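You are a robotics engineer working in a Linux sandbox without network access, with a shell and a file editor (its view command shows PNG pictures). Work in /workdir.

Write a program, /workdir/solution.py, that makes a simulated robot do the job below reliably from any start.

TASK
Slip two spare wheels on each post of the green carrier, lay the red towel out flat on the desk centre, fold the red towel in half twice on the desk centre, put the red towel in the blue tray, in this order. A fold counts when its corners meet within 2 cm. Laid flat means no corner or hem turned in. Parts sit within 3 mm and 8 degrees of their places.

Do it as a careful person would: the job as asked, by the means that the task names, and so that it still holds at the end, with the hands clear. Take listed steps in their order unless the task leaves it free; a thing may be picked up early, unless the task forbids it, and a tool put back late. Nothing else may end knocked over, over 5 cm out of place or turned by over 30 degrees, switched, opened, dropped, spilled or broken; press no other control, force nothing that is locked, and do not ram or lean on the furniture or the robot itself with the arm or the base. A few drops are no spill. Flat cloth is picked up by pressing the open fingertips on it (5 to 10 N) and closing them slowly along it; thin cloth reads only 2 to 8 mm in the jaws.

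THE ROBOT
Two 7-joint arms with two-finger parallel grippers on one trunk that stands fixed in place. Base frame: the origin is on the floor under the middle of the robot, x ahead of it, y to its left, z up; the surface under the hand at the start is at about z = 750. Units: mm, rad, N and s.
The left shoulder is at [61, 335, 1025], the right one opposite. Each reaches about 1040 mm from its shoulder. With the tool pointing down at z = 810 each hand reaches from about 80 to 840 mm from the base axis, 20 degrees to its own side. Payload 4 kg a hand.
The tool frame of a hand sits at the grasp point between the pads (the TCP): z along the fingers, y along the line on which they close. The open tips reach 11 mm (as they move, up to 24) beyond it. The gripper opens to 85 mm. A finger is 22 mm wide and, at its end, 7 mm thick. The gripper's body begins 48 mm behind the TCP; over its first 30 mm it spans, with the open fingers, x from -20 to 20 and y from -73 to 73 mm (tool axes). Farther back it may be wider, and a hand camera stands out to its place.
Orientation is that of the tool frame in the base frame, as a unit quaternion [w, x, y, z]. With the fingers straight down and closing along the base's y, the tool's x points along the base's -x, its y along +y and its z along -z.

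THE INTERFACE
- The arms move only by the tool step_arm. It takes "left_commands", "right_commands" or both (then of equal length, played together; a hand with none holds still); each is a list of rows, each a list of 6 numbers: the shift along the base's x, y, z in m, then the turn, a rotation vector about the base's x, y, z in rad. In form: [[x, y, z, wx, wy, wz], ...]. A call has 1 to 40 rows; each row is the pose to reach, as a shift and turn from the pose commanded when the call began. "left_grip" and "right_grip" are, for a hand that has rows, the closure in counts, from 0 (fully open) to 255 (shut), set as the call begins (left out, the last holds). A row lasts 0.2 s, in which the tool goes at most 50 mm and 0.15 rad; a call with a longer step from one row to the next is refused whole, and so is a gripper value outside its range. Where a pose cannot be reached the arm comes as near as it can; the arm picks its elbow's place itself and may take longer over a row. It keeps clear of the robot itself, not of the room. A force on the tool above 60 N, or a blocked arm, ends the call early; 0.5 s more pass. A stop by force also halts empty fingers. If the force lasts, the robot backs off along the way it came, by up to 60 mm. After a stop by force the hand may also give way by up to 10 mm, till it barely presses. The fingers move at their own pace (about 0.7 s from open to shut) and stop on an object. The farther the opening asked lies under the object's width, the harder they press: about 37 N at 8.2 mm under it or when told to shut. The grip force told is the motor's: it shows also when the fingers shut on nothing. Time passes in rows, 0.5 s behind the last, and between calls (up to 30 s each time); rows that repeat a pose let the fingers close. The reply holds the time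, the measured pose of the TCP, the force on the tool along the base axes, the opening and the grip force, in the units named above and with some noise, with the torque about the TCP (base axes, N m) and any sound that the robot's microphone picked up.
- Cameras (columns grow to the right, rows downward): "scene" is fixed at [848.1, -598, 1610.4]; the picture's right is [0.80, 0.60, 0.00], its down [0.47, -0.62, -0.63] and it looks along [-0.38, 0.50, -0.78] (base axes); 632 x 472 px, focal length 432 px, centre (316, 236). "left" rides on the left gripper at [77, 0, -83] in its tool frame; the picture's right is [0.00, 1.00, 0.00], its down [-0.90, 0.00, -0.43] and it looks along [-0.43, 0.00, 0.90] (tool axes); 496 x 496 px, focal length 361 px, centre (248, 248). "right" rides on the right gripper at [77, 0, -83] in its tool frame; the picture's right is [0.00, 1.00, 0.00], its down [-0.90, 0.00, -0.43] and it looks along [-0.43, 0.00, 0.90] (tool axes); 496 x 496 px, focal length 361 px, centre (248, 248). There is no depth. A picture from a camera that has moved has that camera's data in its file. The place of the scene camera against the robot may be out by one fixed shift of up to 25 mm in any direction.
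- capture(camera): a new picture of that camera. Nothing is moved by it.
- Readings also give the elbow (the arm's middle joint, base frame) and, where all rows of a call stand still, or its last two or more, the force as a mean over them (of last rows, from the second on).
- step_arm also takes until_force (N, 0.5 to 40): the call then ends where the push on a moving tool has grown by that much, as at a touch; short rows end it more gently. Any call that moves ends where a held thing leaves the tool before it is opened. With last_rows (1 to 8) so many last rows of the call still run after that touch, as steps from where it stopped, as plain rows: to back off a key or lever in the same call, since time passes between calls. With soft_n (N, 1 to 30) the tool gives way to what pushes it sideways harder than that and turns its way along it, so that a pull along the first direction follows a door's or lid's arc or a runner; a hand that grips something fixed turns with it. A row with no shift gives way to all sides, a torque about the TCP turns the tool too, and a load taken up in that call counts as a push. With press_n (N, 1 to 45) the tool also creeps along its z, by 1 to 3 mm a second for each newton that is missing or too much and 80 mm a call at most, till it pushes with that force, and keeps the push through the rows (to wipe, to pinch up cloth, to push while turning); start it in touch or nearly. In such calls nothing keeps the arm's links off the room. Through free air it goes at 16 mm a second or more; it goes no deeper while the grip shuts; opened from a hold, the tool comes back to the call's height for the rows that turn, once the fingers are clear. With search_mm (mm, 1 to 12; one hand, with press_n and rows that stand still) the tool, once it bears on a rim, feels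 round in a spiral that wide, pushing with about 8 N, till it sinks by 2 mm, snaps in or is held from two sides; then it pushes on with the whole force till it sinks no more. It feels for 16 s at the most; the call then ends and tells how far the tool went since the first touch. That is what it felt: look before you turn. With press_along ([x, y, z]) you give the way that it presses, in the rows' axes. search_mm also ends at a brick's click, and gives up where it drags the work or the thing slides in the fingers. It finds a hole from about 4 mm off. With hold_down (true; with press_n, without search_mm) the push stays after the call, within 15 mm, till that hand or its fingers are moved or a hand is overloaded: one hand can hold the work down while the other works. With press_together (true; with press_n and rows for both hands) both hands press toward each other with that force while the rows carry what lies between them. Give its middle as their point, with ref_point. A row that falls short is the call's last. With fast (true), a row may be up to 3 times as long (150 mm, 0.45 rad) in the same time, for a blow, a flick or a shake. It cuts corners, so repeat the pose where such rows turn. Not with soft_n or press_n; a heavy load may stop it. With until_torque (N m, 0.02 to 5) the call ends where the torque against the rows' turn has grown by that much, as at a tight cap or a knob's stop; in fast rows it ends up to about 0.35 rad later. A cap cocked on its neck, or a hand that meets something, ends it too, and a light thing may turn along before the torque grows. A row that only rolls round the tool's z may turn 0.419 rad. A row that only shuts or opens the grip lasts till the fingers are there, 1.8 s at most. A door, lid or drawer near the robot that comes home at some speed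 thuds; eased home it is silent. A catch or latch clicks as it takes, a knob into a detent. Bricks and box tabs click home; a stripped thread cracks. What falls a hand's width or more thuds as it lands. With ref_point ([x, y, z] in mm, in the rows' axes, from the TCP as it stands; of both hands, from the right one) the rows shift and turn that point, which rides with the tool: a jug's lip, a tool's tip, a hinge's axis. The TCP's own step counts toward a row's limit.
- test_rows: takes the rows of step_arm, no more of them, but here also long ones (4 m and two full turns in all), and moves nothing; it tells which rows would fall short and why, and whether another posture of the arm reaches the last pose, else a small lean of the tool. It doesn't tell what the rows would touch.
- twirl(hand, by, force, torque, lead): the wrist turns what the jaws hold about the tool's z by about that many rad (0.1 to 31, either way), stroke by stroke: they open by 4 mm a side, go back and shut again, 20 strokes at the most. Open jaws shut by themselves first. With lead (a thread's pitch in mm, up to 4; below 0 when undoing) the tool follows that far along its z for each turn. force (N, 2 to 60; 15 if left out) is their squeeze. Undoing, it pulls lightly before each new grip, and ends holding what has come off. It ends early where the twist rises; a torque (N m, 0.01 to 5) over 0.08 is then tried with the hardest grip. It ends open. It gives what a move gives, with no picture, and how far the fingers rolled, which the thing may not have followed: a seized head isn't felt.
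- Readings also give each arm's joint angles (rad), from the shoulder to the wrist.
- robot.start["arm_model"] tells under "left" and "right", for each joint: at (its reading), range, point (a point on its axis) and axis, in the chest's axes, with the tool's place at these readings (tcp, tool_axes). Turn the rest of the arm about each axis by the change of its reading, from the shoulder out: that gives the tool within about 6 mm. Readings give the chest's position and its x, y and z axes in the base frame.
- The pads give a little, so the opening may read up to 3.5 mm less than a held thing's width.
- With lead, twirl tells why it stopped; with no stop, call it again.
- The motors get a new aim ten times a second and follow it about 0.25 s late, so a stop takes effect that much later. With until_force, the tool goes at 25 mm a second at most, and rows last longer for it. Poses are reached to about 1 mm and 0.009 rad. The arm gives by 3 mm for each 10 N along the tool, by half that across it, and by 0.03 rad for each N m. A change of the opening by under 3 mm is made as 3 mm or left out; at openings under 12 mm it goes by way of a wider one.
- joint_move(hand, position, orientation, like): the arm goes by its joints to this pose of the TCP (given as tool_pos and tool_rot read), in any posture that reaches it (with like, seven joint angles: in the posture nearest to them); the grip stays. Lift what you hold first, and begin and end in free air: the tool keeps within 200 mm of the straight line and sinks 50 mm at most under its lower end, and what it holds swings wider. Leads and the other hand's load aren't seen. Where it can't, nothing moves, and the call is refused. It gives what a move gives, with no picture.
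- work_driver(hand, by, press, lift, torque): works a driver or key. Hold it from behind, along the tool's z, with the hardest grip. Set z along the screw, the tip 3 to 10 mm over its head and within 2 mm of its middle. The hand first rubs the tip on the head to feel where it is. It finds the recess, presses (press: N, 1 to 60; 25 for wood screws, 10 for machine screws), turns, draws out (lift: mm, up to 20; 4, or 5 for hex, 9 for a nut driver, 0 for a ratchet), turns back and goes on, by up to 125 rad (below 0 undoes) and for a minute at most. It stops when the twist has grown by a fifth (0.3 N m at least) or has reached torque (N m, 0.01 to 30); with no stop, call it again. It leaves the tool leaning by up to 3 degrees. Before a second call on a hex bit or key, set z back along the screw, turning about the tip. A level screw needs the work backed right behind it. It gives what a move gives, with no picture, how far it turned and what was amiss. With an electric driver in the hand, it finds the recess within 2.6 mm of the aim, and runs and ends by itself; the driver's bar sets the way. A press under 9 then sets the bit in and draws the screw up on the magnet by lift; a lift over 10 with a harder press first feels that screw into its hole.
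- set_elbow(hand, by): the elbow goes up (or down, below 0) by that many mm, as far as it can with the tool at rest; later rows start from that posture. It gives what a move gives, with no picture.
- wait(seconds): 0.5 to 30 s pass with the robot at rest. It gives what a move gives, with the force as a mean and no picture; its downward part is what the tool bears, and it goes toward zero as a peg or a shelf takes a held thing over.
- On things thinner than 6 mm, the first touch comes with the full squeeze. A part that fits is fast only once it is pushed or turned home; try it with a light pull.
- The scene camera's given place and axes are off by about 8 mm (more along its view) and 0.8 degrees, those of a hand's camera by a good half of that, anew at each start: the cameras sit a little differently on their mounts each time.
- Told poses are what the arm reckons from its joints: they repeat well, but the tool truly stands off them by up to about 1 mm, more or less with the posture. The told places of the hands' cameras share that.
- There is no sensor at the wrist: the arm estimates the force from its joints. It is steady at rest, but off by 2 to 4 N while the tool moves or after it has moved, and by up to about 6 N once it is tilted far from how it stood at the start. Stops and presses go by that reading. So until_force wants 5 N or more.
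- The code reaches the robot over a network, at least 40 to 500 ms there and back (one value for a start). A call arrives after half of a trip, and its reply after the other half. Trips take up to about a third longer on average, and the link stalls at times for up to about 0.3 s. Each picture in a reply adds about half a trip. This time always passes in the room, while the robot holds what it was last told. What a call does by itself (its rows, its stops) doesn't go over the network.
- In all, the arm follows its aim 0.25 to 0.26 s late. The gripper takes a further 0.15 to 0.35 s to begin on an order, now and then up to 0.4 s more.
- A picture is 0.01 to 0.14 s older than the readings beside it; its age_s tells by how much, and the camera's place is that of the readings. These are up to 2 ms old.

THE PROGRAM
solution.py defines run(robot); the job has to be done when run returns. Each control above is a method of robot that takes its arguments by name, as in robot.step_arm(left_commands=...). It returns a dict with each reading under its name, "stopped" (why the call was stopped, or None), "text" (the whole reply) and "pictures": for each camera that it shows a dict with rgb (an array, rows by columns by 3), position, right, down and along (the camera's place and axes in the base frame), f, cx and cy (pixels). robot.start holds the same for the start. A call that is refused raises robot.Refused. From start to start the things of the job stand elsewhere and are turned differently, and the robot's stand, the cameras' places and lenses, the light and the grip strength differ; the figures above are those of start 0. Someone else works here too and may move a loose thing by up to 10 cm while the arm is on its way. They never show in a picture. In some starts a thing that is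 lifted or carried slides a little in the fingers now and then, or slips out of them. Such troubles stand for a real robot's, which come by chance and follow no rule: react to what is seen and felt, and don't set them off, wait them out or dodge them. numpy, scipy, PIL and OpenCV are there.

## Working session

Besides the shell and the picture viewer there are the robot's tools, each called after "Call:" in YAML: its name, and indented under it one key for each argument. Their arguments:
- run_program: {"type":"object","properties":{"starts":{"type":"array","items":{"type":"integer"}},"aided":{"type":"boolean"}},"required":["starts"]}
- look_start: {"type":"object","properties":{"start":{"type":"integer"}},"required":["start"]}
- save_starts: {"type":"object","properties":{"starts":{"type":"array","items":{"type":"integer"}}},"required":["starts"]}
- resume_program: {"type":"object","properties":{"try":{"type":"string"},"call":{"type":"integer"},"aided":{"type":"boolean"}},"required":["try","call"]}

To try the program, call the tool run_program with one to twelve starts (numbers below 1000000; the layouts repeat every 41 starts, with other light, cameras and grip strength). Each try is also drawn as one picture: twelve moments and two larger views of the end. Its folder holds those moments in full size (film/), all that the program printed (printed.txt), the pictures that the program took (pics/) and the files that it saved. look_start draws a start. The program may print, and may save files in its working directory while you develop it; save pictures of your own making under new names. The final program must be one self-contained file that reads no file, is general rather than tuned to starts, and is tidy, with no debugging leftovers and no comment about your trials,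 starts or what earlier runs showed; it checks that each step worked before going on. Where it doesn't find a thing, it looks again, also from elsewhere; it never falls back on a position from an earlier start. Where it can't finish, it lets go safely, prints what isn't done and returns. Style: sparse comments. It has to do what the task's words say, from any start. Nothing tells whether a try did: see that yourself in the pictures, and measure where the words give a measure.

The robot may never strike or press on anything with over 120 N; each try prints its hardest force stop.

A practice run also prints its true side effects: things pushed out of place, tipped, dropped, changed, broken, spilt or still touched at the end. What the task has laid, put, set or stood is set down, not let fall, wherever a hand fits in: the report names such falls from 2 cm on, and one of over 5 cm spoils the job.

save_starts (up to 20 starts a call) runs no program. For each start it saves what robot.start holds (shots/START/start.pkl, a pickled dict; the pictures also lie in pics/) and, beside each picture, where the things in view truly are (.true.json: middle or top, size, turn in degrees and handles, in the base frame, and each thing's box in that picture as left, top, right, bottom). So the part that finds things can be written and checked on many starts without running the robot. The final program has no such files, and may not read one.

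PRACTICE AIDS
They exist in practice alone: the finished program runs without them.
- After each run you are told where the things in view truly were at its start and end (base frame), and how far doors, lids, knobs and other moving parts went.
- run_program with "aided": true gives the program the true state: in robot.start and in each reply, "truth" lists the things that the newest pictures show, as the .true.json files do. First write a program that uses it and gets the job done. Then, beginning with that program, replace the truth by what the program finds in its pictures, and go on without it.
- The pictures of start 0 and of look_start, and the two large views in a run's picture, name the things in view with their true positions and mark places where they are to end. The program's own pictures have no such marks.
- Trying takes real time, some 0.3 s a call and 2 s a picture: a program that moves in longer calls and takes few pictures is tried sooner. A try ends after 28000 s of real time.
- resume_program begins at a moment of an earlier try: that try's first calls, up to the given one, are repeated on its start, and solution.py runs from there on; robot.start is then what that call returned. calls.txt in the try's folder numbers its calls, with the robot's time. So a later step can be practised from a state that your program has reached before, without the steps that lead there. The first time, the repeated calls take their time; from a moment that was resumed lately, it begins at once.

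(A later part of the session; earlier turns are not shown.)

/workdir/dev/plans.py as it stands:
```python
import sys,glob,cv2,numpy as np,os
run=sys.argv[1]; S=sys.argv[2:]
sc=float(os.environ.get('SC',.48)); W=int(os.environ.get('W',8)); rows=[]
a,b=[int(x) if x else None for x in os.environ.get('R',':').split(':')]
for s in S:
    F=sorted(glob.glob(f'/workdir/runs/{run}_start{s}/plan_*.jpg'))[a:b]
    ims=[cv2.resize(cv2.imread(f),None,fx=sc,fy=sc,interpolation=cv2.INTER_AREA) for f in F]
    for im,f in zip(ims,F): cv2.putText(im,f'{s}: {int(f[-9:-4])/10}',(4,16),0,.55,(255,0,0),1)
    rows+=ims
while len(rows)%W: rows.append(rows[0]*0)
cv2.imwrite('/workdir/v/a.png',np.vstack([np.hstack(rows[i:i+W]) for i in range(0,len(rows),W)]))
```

```bash
cd /workdir; python dev/sum.py 042 3 13 1 18 2 4 6 8 | python -c "
import sys,re
t=sys.stdin.read().replace(\"'\",'').replace('verdict','').replace('[0, 0], ','')
t=re.sub(r'floor: \d, ','',t); t=re.sub(r'\}\n\s+',' ',t); t=re.sub(r' dims.*','',t); t=re.sub(r'seen-true (\[\[.*?\]\]|\[.*?\])','',t)
print(t.replace(': ','').replace(', ',',').replace('{',''))"; R=-5:-3 W=8 SC=.44 python dev/plans.py 042 3 13 1 18 2 4 6 8
```

```text
== 3 
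  rounds 2
   f1 L [-10,13] R [6,18] jaws 4 4 
   seco MAX 25 jaws 9 9  flaps [[16,38],[-3,30],[13,44],[8,53]] z [3,23,22,9]
    phi0,a44,b40,h20,thick4 stow MAX 79 jaws 15 [[70,-12],[79,1],[74,8]] z [7,19,16,7]
    phi90,a32,b40,h40,thick12 stow MAX 96 jaws 16 [[96,-8],[93,-2],[80,-16]] z [13,50,15,7]
    phi0,a33,b40,h30,thick12 SHORT 299.6 [left hand out of reach,approached as far as the arm canrow 1 (row 1joint 6 at its end (1 is at the shoulder); short by 0.0 mm and
  SHORT 300.4 [left hand out of reach,approached as far as the arm canrow 1 (row 1joint 6 at its end (1 is at the shoulder); short by 13.0 mm an
   stow MAX 178 jaws 26 [[159,-6],[146,21],[-17,22]] z [12,7,7,7]
    phi90,a32,b40,h30,thick12 stow False jaws 9
    phi90,a32,b48,h40,thick4 stow False jaws 3
    phi90,a32,b48,h30,thick4 stow False jaws 8 
== 13 
  rounds 2
   f1 L [-5,12] R [10,13] jaws 5 4 
   seco MAX 14 jaws 8 6  flaps [[8,41],[-1,42],[7,54],[3,54]] z [3,32,18,6]
    phi0,a44,b40,h30,thick4 stow MAX 73 jaws 16 [[64,3],[69,13],[73,3]] z [7,23,12,7]
    phi0,a33,b40,h40,thick12 SHORT 265.6 [left hand out of reach,approached as far as the arm canrow 2 (row 2joint 4 at its end (1 is at the shoulder); short by 0.0 mm and
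  SHORT 267.7 [left hand out of reach,approached as far as the arm canrow 1 (row 1joint 4 at its end (1 is at the shoulder); short by 0.0 mm and
   stow MAX 68 jaws 17 [[60,-11],[60,1],[67,-13]] z [7,26,9,7]
    phi0,a33,b40,h40,thick12 SHORT 309.2 [left hand out of reach,approached as far as the arm canrow 1 (row 1joint 4 at its end (1 is at the shoulder); short by 0.0 mm and
  SHORT 311.0 [left hand out of reach,approached as far as the arm canrow 1 (row 1joint 4 at its end (1 is at the shoulder); short by 0.0 mm and
  SHORT 311.9 [left hand out of reach,approached as far as the arm canrow 1 (row 1joint 4 at its end (1 is at the shoulder); short by 7.0 mm and
   stow MAX 64 jaws 16 [[51,-15],[56,-6],[61,-20]] z [7,35,10,7]
    phi90,a32,b40,h30,thick12 stow MAX 75 jaws 15 [[65,-18],[71,-1],[74,-9]] z [7,32,22,9]
== 1 
  rounds 2
   f1 L [-6,13] R [8,11] jaws 4 5 
   seco MAX 17 jaws 8 9  flaps [[6,46],[-1,41],[7,54],[1,58]] z [3,29,17,10]
    phi0,a33,b40,h40,thick12 SHORT 259.1 [left hand out of reach,approached as far as the arm canrow 1 (row 1joint 4 at its end (1 is at the shoulder); short by 0.0 mm and
  SHORT 261.0 [left hand out of reach,approached as far as the arm canrow 1 (row 1joint 4 at its end (1 is at the shoulder); short by 0.0 mm and
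  SHORT 262.3 [left hand out of reach,approached as far as the arm canrow 1 (row 1joint 4 at its end (1 is at the shoulder); short by 8.0 mm and
   stow MAX 21 jaws 15 [[-5,-3],[-4,12],[-10,17]] z [7,28,19,9]
    phi0,a44,b40,h20,thick4 stow MAX 27 jaws 16 [[4,-5],[-1,11],[-12,17]] z [7,33,14,11]
    phi90,a32,b48,h30,thick4 stow MAX 23 jaws 16 [[16,-5],[13,18],[-1,11]] z [15,57,39,7]
    phi90,a32,b48,h30,thick4 stow False jaws 10
    phi0,a33,b40,h30,thick12 SHORT 431.3 [left hand out of reach,approached as far as the arm canrow 1 (row 1the arm is stretched; short by 0.0 mm and 0.08 rad)]
  SHORT 433.0 [left hand out of reach,approached as far as the arm canrow 1 (row 1joint 4 at its end (1 is at the shoulder); short by 0.0 mm and
   stow False jaws 10
    phi90,a32,b48,h30,thick4 stow MAX 35 jaws 17 [[23,18],[14,32],[-4,5]] z [13,39,27,7]
== 18 
  rounds 2
   f1 L [-4,13] R [6,14] jaws 4 4 
   seco MAX 13 jaws 7 9  flaps [[11,37],[6,37],[13,43],[9,50]] z [3,28,15,10]
    phi90,a32,b48,h40,thick4 stow MAX 17 jaws 18 [[14,-10],[14,-4],[6,4]] z [7,30,17,13]
    phi0,a33,b40,h20,thick12 SHORT 260.6 [left hand out of reach,approached as far as the arm canrow 1 (row 1the arm is stretched; short by 0.0 mm and 0.07 rad)]
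  SHORT 262.1 [left hand out of reach,approached as far as the arm canrow 1 (row 1joint 4 at its end (1 is at the shoulder); short by 0.0 mm and
   stow MAX 16 jaws 16 [[2,-16],[12,-11],[6,0]] z [7,30,14,13]
    phi90,a32,b40,h20,thick12 stow MAX 19 jaws 17 [[13,-10],[15,4],[5,7]] z [7,58,47,16]
    phi90,a32,b48,h20,thick4 stow False jaws 11
    phi90,a32,b40,h30,thick12 stow False jaws 7
    phi90,a32,b40,h40,thick12 stow MAX 45 jaws 15 [[32,14],[32,32],[10,7]] z [11,70,37,19]
== 2 
  rounds 2
   f1 L [-7,13] R [7,13] jaws 4 4 
   seco MAX 14 jaws 9 6  flaps [[10,41],[3,42],[8,52],[4,54]] z [4,24,18,9]
    phi0,a33,b40,h20,thick12 SHORT 231.7 [left hand out of reach,approached as far as the arm canrow 2 (row 2joint 4 at its end (1 is at the shoulder); short by 0.0 mm and
  SHORT 233.1 [left hand out of reach,approached as far as the arm canrow 1 (row 1joint 4 at its end (1 is at the shoulder); short by 0.0 mm and
   stow MAX 234 jaws 14 [[95,192],[98,203],[88,217]] z [3,18,14,7]
    phi90,a32,b40,h30,thick12 stow False jaws 10
    phi90,a32,b48,h20,thick4} 
== 4 
  rounds 2
   f1 L [-1,13] R [11,15] jaws 4 4 
   seco MAX 17 jaws 9 6  flaps [[5,42],[-6,43],[6,55],[5,55]] z [3,30,14,9]
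    phi0,a33,b40,h40,thick12 SHORT 252.3 [left hand out of reach,approached as far as the arm canrow 1 (row 1the arm is stretched; short by 0.0 mm and 0.07 rad)]
  SHORT 253.9 [left hand out of reach,approached as far as the arm canrow 1 (row 1joint 4 at its end (1 is at the shoulder); short by 0.0 mm and
  SHORT 256.0 [left hand out of reach,approached as far as the arm canrow 2 (row 2joint 4 at its end (1 is at the shoulder); short by 12.0 mm an
   stow MAX 15 jaws 14 [[5,-10],[8,1],[4,5]] z [7,30,18,13]
    phi0,a44,b40,h30,thick4 stow MAX 38 jaws 15 [[32,-21],[31,-8],[15,1]] z [7,17,7,8]
    phi0,a44,b40,h30,thick4 stow MAX 44 jaws 18 [[37,-24],[37,-13],[19,1]] z [7,17,8,7]
    phi90,a32,b48,h40,thick4 stow MAX 59 jaws 14 [[48,-35],[44,-16],[20,0]] z [7,18,7,11]
== 6 
  rounds 1
   f1 L [-3,12] R [6,10] jaws 4 4 
   seco MAX 19 jaws 7 8  flaps [[12,45],[6,40],[11,58],[10,57]] z [4,30,14,8]
    phi0,a44,b40,h30,thick4 stow MAX 21 jaws 17 [[-7,-8],[-4,11],[-11,13]] z [9,30,17,11]
    phi0,a44,b40,h20,thick4 stow MAX 29 jaws 16 [[0,-8],[-1,10],[-20,13]] z [9,26,14,11]
    phi90,a32,b40,h20,thick12 stow MAX 30 jaws 14 [[7,-8],[4,10],[-12,-15]] z [10,31,16,13]
    phi90,a32,b48,h40,thick4 stow MAX 29 jaws 16 [[11,2],[18,16],[-6,-1]] z [7,37,25,13]
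== 8 
  rounds 2
   f1 L [-7,12] R [7,13] jaws 4 4 
   seco MAX 16 jaws 8 6  flaps [[15,41],[10,41],[14,57],[12,53]] z [3,29,17,10]
    phi90,a32,b48,h40,thick4 stow MAX 11 jaws 17 [[7,-2],[7,9],[3,4]] z [7,40,18,12]
    phi90,a32,b40,h30,thick12 stow MAX 29 jaws 19 [[23,-17],[19,3],[12,1]] z [7,45,18,13]
    phi0,a33,b40,h40,thick12 SHORT 318.2 [left hand out of reach,approached as far as the arm canrow 2 (row 2joint 6 at its end (1 is at the shoulder); short by 0.0 mm and
  SHORT 319.4 [left hand out of reach,approached as far as the arm canrow 2 (row 2joint 6 at its end (1 is at the shoulder); short by 14.0 mm an
   stow MAX 36 jaws 14 [[8,-19],[0,13],[-3,15]] z [7,41,29,9]
    phi90,a32,b40,h30,thick12 stow MAX 50 jaws 14 [[14,-15],[-2,22],[-8,30]] z [7,31,29,7]
```

```bash
cd /workdir; ls; ls src dev; wc -l src/*.py; cat b.sh v.sh
```

```text
b.sh
dev
pics
runs
shots
solution.py
src
start0
v
v.sh
dev:
base0.py
base1.py
crop.py
e1.py
e10.py
e11.py
e12.py
e2.py
e3.py
e4.py
e5.py
e6.py
e7.py
e8.py
e9.py
f2.py
heaps.py
load.py
m.py
mk.py
mount1.npy
mount11.npy
mount13.npy
mount14.npy
mount23.npy
mount5.npy
p2.py
plans.py
r_pinch.py
r_towel.py
r_wheels.py
s1.py
sheet.py
sum.py
t_cal.py
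t_car.py
t_choose.py
t_edge.py
t_lane.py
t_left.py
t_st.py
t_tw.py
t_wh.py
tab.py
x1.py
x2.py
x3.py
x4.py

src:
00_head.py
05_log.py
10_view.py
20_parts.py
30_cloth.py
40_rig.py
50_wheels.py
60_towel.py
   65 src/00_head.py
   27 src/05_log.py
  126 src/10_view.py
  226 src/20_parts.py
  167 src/30_cloth.py
  208 src/40_rig.py
  192 src/50_wheels.py
  379 src/60_towel.py
 1390 total
#!/bin/bash
cat src/[0-8]*.py dev/$1.py > solution.py; python -m pyflakes solution.py 2>/dev/null; python -c "import ast;ast.parse(open('solution.py').read())"
#!/bin/bash
# v.sh RUN START BODY "a=1,b=2"
python dev/mk.py $1 $2 $3 && sed -i "s/PARAMS/dict($4)/" solution.py
```

```bash
cd /workdir; cat src/60_towel.py
```

```text
# ---------------------------------------------------------------- handling the towel

PINCH_OPENING = 36.
PRESS = {'press_n': 7, 'press_along': [0, 0, -1]}
Grip = namedtuple('Grip', 'point turn side cost')


def touching(point, turn, opening, height=0.):
    """The tool's place when its lowest fingertip is this high over a point of the desk."""
    x, y, z = np.moveaxis(turn.as_matrix(), -1, 0)
    return at(point, DESK + height + 11 * abs(x[..., 2]) + (opening / 2 + 7) * abs(y[..., 2])) - z * tip_length(opening)


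def leaning(direction, degrees):
    """The turn that makes fingers which point down lean toward a direction."""
    return Rot.from_rotvec(-np.radians(degrees) * at(left_of(direction), 0))


def wrapped(degrees):
    return (degrees + 180) % 360 - 180


class Desk:
    """The desk's free lane: u runs from the front edge away from the robot, v to the left of the lane's middle."""

    def __init__(self, edge, away, carrier, heap):
        self.origin, self.away, self.leftward, self.heading = edge, away, left_of(away), heading(away)
        self.carrier, self.heap, self.tray = carrier, heap, None

    def put_tray(self, middle, along):
        self.tray = middle, along * np.sign(along @ self.away)
        right, left = self.uv(self.carrier.corners())[:, 1].max(), self.uv(self.tray_rim())[:, 1].min()
        centre = np.median([right + 240, left - 215, self.uv(self.heap)[1] - 10])
        self.origin = self.spot(0, np.clip(centre, right + 190, left - 180) if left - right > 370 else (left + right) / 2)[:2]

    def spot(self, u, v=0., z=DESK):
        return at(self.origin + u * self.away + v * self.leftward, z)

    def uv(self, points):
        return (np.asarray(points)[..., :2] - self.origin) @ np.array([self.away, self.leftward]).T

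    def tray_rim(self):
        middle, along = self.tray
        corners = middle + np.array([[1, 1], [-1, 1], [-1, -1], [1, -1], [1, 1]]) * (TRAY / 2 + 2) @ [along, left_of(along)]
        return at(np.concatenate([np.linspace(a, b, 32) for a, b in zip(corners, corners[1:])]), DESK + 30)

    def obstacles(self):
        stacks = [Wheel(self.carrier.on_post(post, h), UP).circle(TYRE)[::4] for post in (0, 1) for h in (10, 35, 60)]
        return np.concatenate([self.tray_rim(), self.tray_rim() - 18 * UP, self.carrier.corners(), *stacks])

    def sorted(self, corners):
        """Four corners as [[near left, near right], [far left, far right]]."""
        pairs = corners[np.argsort(corners @ self.away)].reshape(2, 2, 2)
        return np.array([pair[np.argsort(-pair @ self.leftward)] for pair in pairs])


class Laundry:
    def __init__(self, rig, carrier):
        self.rig, self.carrier = rig, carrier
        self.desk, self.middle, self.view, self.bearer, self.missed = None, None, None, None, []

    def overhead(self, target, distance, side=None):
        side = bearing('right', target) if side is None else side
        self.rig.travel({'left': parking('left'), 'right': viewpoint('right', at(target, DESK), distance, side, 25, 8)}, grip=85, hold=2)
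        self.rig.unwind()
        self.view = self.rig.look('right')
        return self.view

    def survey(self):
        """Find the towel and the desk's front edge."""
        away, views = unit(self.carrier.top[:2]), []
        self.middle, whole = self.carrier.top[:2] + 300 * left_of(away) - 80 * away, False
        for back, aside in ((90, 0), (0, 60), (150, -60), (50, 200), (0, -160), (200, 100), (-120, 0)):
            away = unit(self.middle)
            views.append(self.overhead(self.middle - back * away + aside * left_of(away), 540, heading(away)))
            towel = Towel(views[-1], self.middle)
            if towel.found and not whole:
                self.middle, whole = towel.middle, towel.whole
            edge = whole and front_edge(views, np.array([self.middle, self.carrier.top[:2]]))
            LOG('survey', edge, whole, self.middle)
            if edge:
                self.desk = Desk(*edge, self.carrier, self.middle)
                return
        raise GiveUp("the desk's edge was not found" if whole else 'the towel was not found')

    def find_tray(self, insist=True):
        desk = self.desk
        guess = desk.tray[0] if desk.tray else desk.spot(140, desk.uv(desk.heap)[1] + 320)[:2]
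        for ahead, aside in ((0, 0), (0, 110), (0, -110), (120, 0), (-100, 0), (0, 240))[:6 if insist else 1]:
            tray = spot_tray(self.overhead(guess + ahead * desk.away + aside * desk.leftward, 540))
            if tray:
                desk.put_tray(*tray)
                LOG('tray', tray, 'desk', desk.heading, desk.spot(205))
                return
        if insist:
            raise GiveUp('the tray was not found')

    def see(self, height=3):
        """The towel, seen whole from above."""
        for distance, back, aside in ((500, 0, 0), (540, 0, 0), (580, 40, 0), (580, 0, 150), (580, 0, -150), (580, 150, 0)):
            view = self.overhead(self.middle - back * self.desk.away + aside * self.desk.leftward, distance, self.desk.heading)
            towel = Towel(view, self.middle, DESK + height)
            if towel.found:
                self.middle = towel.middle
                if towel.whole:
                    return towel
        raise GiveUp('the towel could not be seen whole')

    def pinch(self, grips, opening=PINCH_OPENING, steps=(26, 16, 0), thick=0., inward=np.zeros(2), least=1.2):
        """Press the open fingertips on the cloth and close them. At a thick edge the hand rolls, so that both tips bear."""
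        def rolled(hand, width):
            return leaning(inward, np.degrees(np.arcsin(thick / (max(width, 13) + 7)))) * grips[hand][1]

        def poses(height):
            return {hand: (touching(grips[hand][0], rolled(hand, opening), opening, height), rolled(hand, opening)) for hand in grips}

        rig = self.rig
        rig.travel({**{hand: parking(hand) for hand in HANDS}, **poses(110)}, grip=opening)
        rig.move(poses(30), pace=25, hold=1)
        if any(norm(rig.place(hand) - place) > 14 for hand, (place, _) in poses(30).items()):
            LOG('verdict: not reached', {hand: rig.place(hand) - place for hand, (place, _) in poses(30).items()})
            self.missed += [grips[hand][0] for hand in grips]
            self.let_go(grips)
            return False
        rig.move(poses(6), pace=5, hold=1, until_force=10)
        rig.stay(grips, hold=5, **PRESS)
        for width in steps:
            rig.move({hand: (rig.place(hand), rolled(hand, width)) for hand in grips}, hold=2, grip=width, **PRESS)
        LOG('pinch', {hand: (grips[hand][0], self.tips(hand), rig.opening(hand)) for hand in grips})
        rig.shift({hand: 26 * UP for hand in grips}, pace=13)
        LOG('pinched', {hand: rig.opening(hand) for hand in grips})
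        held = self.holding(grips, least)
        if len(held) < len(grips):
            self.missed += [grips[hand][0] for hand in grips if hand not in held]
            rig.shift({hand: -18 * UP for hand in grips}, pace=10)
            self.let_go(grips)
        return len(held) == len(grips)

    def holding(self, hands, least=1.2):
        return [hand for hand in hands if least < self.rig.opening(hand) < 30]

    def tips(self, hand):
        return self.rig.place(hand) + self.rig.turn(hand).apply(24 * UP)

    def carry(self, ways, pace):
        """Lead the fingertips through lists of (point, turn). Returns whether all hands still hold the cloth."""
        poses = {hand: [reaching(hand, *step) for step in way] for hand, way in ways.items()}
        LOG('room', self.rig.room(poses))
        for _ in range(3):
            if not self.rig.follow(poses, pace=pace):
                break
            hand = next(iter(poses))
            done = np.argmin([norm(self.rig.place(hand) - place) for place, _ in poses[hand]])
            poses = {hand: way[done:] for hand, way in poses.items()}
        return len(self.holding(ways)) == len(ways)

    def let_go(self, hands, opening=40, away=np.zeros(2)):
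        self.rig.stay(hands, grip=opening)
        self.carry({hand: [(self.tips(hand) + at(away, z), self.rig.turn(hand)) for z in (45, 100)] for hand in hands}, 25)

    def corner_grips(self, hand, tip, first):
        """The best ways to take a tip; first tells whether the hem follows it counter-clockwise."""
        desk, sign = self.desk, OUTWARD[hand]
        swings, tilts, deeper = (a.ravel() for a in np.meshgrid(np.arange(-90, 136, 15), np.arange(-20, 61, 10), (0, 12, 30)))
        sides = heading(tip.inward) + 15 * np.round((bearing(hand, tip.point) + sign * swings - heading(tip.inward)) / 15)
        turns = Rot.from_euler('ZYX', np.stack([sides, -tilts, 180 + 0 * tilts], 1), degrees=True)
        facing, misses = toward(sides) @ tip.inward, sum(norm(tip.point - p) < 45 for p in self.missed)
        points = tip.point + tip.inward * (16 + 13 * abs(facing) + deeper + 6 * misses)[:, None]
        points += toward(sides) * (np.clip(tilts / 15, -1, 1) * np.where(tilts * facing > 0, 9, 4))[:, None]
        places = touching(points, turns, PINCH_OPENING)
        reach = stretch(hand, places, turns)
        room = (norm(balls(places, turns)[:, :, None] - desk.obstacles()) - HAND_BALLS[:, 3:]).min((1, 2))
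        final = sign * wrapped(sides - heading(tip.inward) + (45 if first else -45) - sign * 90)
        eased = np.clip(final, *((75, 100) if first == (hand == 'left') else (-10, 100)))
        outer = desk.uv(points)[:, 0] - 20 * abs(toward(sides + 90) @ desk.away)
        cost = (abs(tilts) / 80 + deeper / 40 + abs(final - eased) / 70 + 2.5 * np.maximum(abs(facing) - .75, 0) + 9 * (room < 4)
                + np.maximum(12 - room, 0) / 16 + np.maximum(np.maximum(reach - FAR + 8, NEAR - reach), 0) / 8 + np.maximum(-outer, 0) / 10)
        return [Grip(points[i], turns[i], desk.heading + sign * eased[i], cost[i]) for i in np.argsort(cost)[:40]]

    def choose(self, towel):
        """Grips for both hands at the ends of a short hem, or else for one hand at a corner."""
        tips, options = sorted(towel.tips(), key=lambda tip: -tip.score)[:7], []
        worth = {tip.index: tip.score - .15 * sum(norm(tip.point - p) < 45 for p in self.missed) ** 2 for tip in tips}
        ways = {(hand, tip.index, first): self.corner_grips(hand, tip, first) for hand in HANDS for tip in tips for first in (True, False)}
        for (a, b), (first, second) in itertools.product(itertools.permutations(tips, 2), (HANDS, HANDS[::-1])):
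            hem, grips = towel.hem_score(a, b), {first: ways[first, a.index, True], second: ways[second, b.index, False]}
            if hem > .05 and norm(a.point - b.point) > 110:
                left, right = (np.array([balls(touching(g.point, g.turn, PINCH_OPENING), g.turn) for g in grips[hand]]) for hand in HANDS)
                cost = np.add.outer(*([g.cost for g in grips[hand]] for hand in HANDS)) + np.maximum(20 - gap(left[:, None], right), 0) / 6
                i, j = np.unravel_index(cost.argmin(), cost.shape)
                best = {'left': grips['left'][i], 'right': grips['right'][j]}
                crossed = max(between(best['left'].point - best['right'].point, toward(90)) - 90, 0)
                options.append((worth[a.index] + worth[b.index] + hem - .5 * cost.min() - crossed / 20, best))
        for tip, hand in itertools.product(tips, HANDS):
            grip = min(ways[hand, tip.index, True][0], ways[hand, tip.index, False][0], key=lambda g: g.cost)
            options.append((worth[tip.index] + .3 - grip.cost, {hand: grip}))
        score, grips = max(options, key=lambda o: o[0], default=(-9, None))
        if score < -2:
            raise GiveUp('no corner of the towel can be taken')
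        LOG('choose', [round(o[0], 2) for o in sorted(options, key=lambda o: -o[0])[:4]], {h: (g.point, g.turn.as_euler('ZYX', degrees=True)[:2], g.side, g.cost) for h, g in grips.items()})
        return grips

    def upright(self, hand, side):
        return leaning(self.desk.leftward, -7 * OUTWARD[hand]) * pointing(side)

    def hang(self, grips):
        """Lift the towel clear of the desk and pull the held hem taut. Returns the hands' distance."""
        rig, desk = self.rig, self.desk
        start = {hand: self.tips(hand)[:2] for hand in grips}
        middle, line = np.mean(list(start.values()), 0), start['left'] - start['right'] if len(grips) > 1 else np.zeros(2)
        span, ways = np.clip(norm(line), 185, 200) * (len(grips) > 1), {hand: [] for hand in grips}
        for part, z in ((.1, 880), (.4, 990), (.7, 1080), (1, 1150)):
            half = toward(heading(line) + part * wrapped(desk.heading + 90 - heading(line))) * (norm(line) + part * (span - norm(line))) / 2
            for hand, grip in grips.items():
                a, b = (lean_and_side(hand, rig.place(hand), turn) for turn in (rig.turn(hand), self.upright(hand, grip.side)))
                point = middle + part * (desk.spot(70)[:2] - middle) + OUTWARD[hand] * half
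                ways[hand].append((at(point, z), turn_of(a + part * (b - a))))
        if not self.carry(ways, 30) or len(grips) < 2:
            return span
        rig.stay(grips, hold=1)
        rig.shift({hand: at(desk.leftward * OUTWARD[hand] * (300 - span) / 2, 0) for hand in HANDS}, pace=2.5, until_force=5)
        LOG('taut', norm(self.tips('left') - self.tips('right')), [(rig.opening(h), rig.state[h + '_ft_force']) for h in HANDS])
        return norm(self.tips('left') - self.tips('right')) - 5

    def lay(self, grips, span):
        """Draw the hanging towel over the front edge onto the desk."""
        for stage, pace in ((((-35, 1150), (-35, 900)), 45), (((40, 800), (240, 780), (376, 761)), 25)):
            self.carry({hand: [(self.desk.spot(u, OUTWARD[hand] * span / 2, z), self.upright(hand, grip.side)) for u, z in stage]
                        for hand, grip in grips.items()}, pace)
        LOG('laid', [self.rig.opening(h) for h in grips])
        self.let_go(grips)
        self.middle, self.missed = self.desk.spot(205)[:2], []

    def well_placed(self, towel):
        near, far = self.desk.uv(self.desk.sorted(towel.corners()))
        LOG('placed', near, far)
        return near[:, 0].min() > 7 and abs(heading((far - near).mean(0))) < 12 and norm(far - near).min() > 350 and abs(near + far)[:, 1].max() < 440

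    def spread(self):
        """Hang and lay the towel till it lies flat along the lane."""
        for _ in range(14):
            towel = self.see()
            if towel.flaws() <= 1 and self.well_placed(towel):
                LOGPIC(self.rig, self.view, towel)
                return towel
            grips = self.choose(towel)
            LOGPIC(self.rig, self.view, towel, {h: (at(g.point, 0), g.turn) for h, g in grips.items()})
            if self.pinch(grips):
                self.lay(grips, self.hang(grips))
        raise GiveUp('the towel does not lie flat')

    def corner_seen(self, view, guess, outward, level=DESK + 3):
        """The towel's outermost point near a guess."""
        towel = Towel(view, guess, level)
        close = towel.outline[norm(towel.outline - guess) < 45] if towel.found else []
        return close[(close @ outward).argmax()] if len(close) else guess

    def match_cameras(self, corner, outward, turn):
        """Correct the left camera on a corner that the right one has measured."""
        rig = self.rig
        rig.travel({'left': reaching('left', at(corner, DESK + 90), turn), 'right': parking('right')}, hold=2)
        view = rig.look('left')
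        miss, ray = at(corner - self.corner_seen(view, corner, outward), 0), unit(at(corner, DESK) - view.place)
        if norm(miss) < 18:
            rig.errors['left'][:3] += (miss - ray * (miss @ ray)) @ view.axes
        LOG('matched', miss, rig.errors['left'])

    def frame(self, towel):
        """The near and far corners, the direction along the towel, and the one toward the hand that will carry it."""
        near, far = self.desk.sorted(towel.corners())
        along = unit((far - near).mean(0))
        return near, far, along, OUTWARD[self.bearer] * left_of(along)

    def first_fold(self, towel):
        """Take the near corners, draw the towel nearer, and lay them on the far ones."""
        near, far, along, aside = self.frame(towel)
        outward = np.outer([1, -1], left_of(along))
        turns, points = [pointing(heading(way)) for way in outward], near + 14 * along - 16 * outward
        self.match_cameras(self.corner_seen(self.view, near[0], outward[0] - along), outward[0] - along, turns[0])
        if not self.pinch(dict(zip(HANDS, zip(points, turns)))):
            return False
        pull, span = np.clip(norm(far.mean(0)) - 710, 20, 155), norm(points[0] - points[1]) - 3
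        start, far = points - pull * along, far - (pull + 18) * along
        for stage in ((0, 786), (.225, 876), (.5, 900), (.7, 866)), ((.9, 805), (1, 776)):
            # The upper layer lies a little aside, since the second fold gives it the shorter way.
            end = far.mean(0) - 33 * along + 11 * aside + np.outer([.5, -.5], unit(far[0] - far[1])) * span
            self.carry({hand: [(at(start[k] + part * (end[k] - start[k]), z), leaning(-outward[k], 5) * turns[k]) for part, z in stage]
                        for k, hand in enumerate(HANDS)}, 28)
            if stage[-1][0] < 1:
                LOG('fold1 guess', far.ravel())
                far = np.array([self.corner_seen(self.rig.look(hand), far[k], along + outward[k]) for k, hand in enumerate(HANDS)])
                along = -left_of(unit(far[0] - far[1]))
                LOG('fold1 seen', far.ravel())
        self.let_go(HANDS, 26)
        self.middle = far.mean(0) - SIDE / 4 * along
        return True

    def second_fold(self, towel):
        """Take one side with one hand behind the other, and lay it on the other side."""
        near, far, along, aside = self.frame(towel)
        (source, target), backward, side = np.argsort(far @ aside), unit(near - far), heading(along)

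        def least_tilt(hand):
            return next((t for t in range(16, 56, 2) if all(stretch(hand, at(far[k] - 13 * along, 775), leaning(aside, roll) * pointing(side, t)) < FAR - 15
                                                            for k, roll in ((source, 18), (target, 0)))), 56)

        outer, inner = sorted(HANDS, key=lambda hand: (least_tilt(hand), norm(self.middle - SHOULDER[hand][:2])))
        backs, turns = {outer: 13, inner: 158}, {outer: pointing(side, least_tilt(outer)), inner: pointing(side, least_tilt(outer) + 17)}
        starts = {hand: far[source] + back * backward[source] + 19 * aside for hand, back in backs.items()}
        if not self.pinch({hand: (starts[hand], turns[hand]) for hand in HANDS}, 56, (46, 36, 26, 16, 0), 6, aside, 5.5):
            return False
        corner = far[target] - 8 * aside
        for stage in ((.1, 796), (.3, 830), (.5, 846), (.7, 836)), ((.85, 814), (.95, 796)), ((1, 786),):
            ends = {hand: corner + (back - 10) * backward[target] - 50 * aside for hand, back in backs.items()}
            self.carry({hand: [(at(starts[hand] + part * (ends[hand] - starts[hand]), z), leaning(aside, 16 * (1 - part)) * turns[hand])
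                               for part, z in stage] for hand in HANDS}, 20)
            LOG('fold2 guess', corner)
            corner = self.corner_seen(self.rig.look(outer), corner, along + aside, DESK + 11)
            LOG('fold2 seen', corner, {h: self.tips(h) for h in HANDS})
        self.let_go(HANDS, 34)
        self.middle = corner - HEM / 4 * aside - SIDE / 4 * along
        return True

    def stow(self, towel, a=33, b=40, phi=0, w=76, thick=12, h=30, wide=70, drag=20, floor=0):
        """Take all layers beside the four corners, and draw the towel into the tray with the rest trailing."""
        near, far, along, aside = self.frame(towel)
        hand, free = self.bearer, (far @ aside).argmax()
        if not floor:
            self.find_tray()
        tray, lengthwise = self.desk.tray
        point, across = far[free] - a * along - b * aside, OUTWARD[hand] * left_of(lengthwise)
        out = toward(phi) @ [along, aside]
        side = heading(aside) if phi == 0 else heading(along)
        turn = reaching(hand, at(point, 760), leaning(-out, 10) * pointing(side))[1] * pointing(side).inv() * leaning(out, 10) * pointing(side)
        if not self.pinch({hand: (point, turn)}, w, (*np.arange(w - 11, 20, -11.), 0), thick, -out, 13.5):
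            return False
        offset = np.array([along, aside]) @ (point - np.mean([near, far], (0, 1)))
        ahead, length = unit(offset @ [lengthwise, across]), norm(abs(offset) + [100, 72])
        goal = tray + (offset - (w / 2 - 8 - 15 * (phi > 0)) * toward(phi)) @ [lengthwise, across]
        side += heading(lengthwise) - heading(along)

        def way(origin, steps):
            return {hand: [(at(origin + v * ahead, DESK + z), pointing(side)) for v, z in steps]}

        L, d = length, drag
        self.carry(way(point, ((-15, 60), (-.3 * L, .6 * L), (-.5 * L, L + 55))), 25)
        self.carry(way(goal, ((-.72 * L - d, L + 55),)), 25)
        self.carry(way(goal, ((-.72 * L - d, L), (-.6 * L - d, .78 * L), (-.3 * L - d, .55 * L), (-.1 * L - d, .3 * L), (-d / 2, h + 10), (0, h))), 15)
        self.let_go([hand], wide)
        self.middle = tray
        return True

    def run(self):
        self.survey()
        self.find_tray()
        self.bearer = min(HANDS, key=lambda hand: norm(self.desk.tray[0] - SHOULDER[hand][:2]))
        towel = self.spread()
        import os
        rng = np.random.default_rng(int.from_bytes(os.urandom(4), 'little'))
        for n, (step, height) in enumerate(((self.first_fold, 10), (self.second_fold, 18)) + ((self.stow, 20),) * 4):
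            for _ in range(3):
                P = {}
                if n > 1:
                    P = dict(phi=0, a=rng.choice([33, 44]), b=40, h=rng.choice([20, 30, 40]), floor=n > 2) if rng.random() < .6 else dict(phi=90, a=32, b=rng.choice([40, 48]), h=rng.choice([20, 30, 40]), floor=n > 2)
                    P['thick'] = 12 if P['a'] + P['b'] < 76 else 4
                    LOG('verdict', {k: int(v) for k, v in P.items()})
                done = step(towel, **P)
                if step == self.stow and (done or n > 2):
                    self.find_tray()
                    towel = Towel(self.view, self.middle, DESK + 22)
                else:
                    towel = self.see(height)
                LOGPIC(self.rig, self.view, towel)
                c = self.desk.sorted(towel.corners())
                LOG(step.__name__, done, c.ravel(), norm(c[1] - c[0]), norm(c[:, 0] - c[:, 1]), towel.area)
                if done:
                    break
            else:
                return
```

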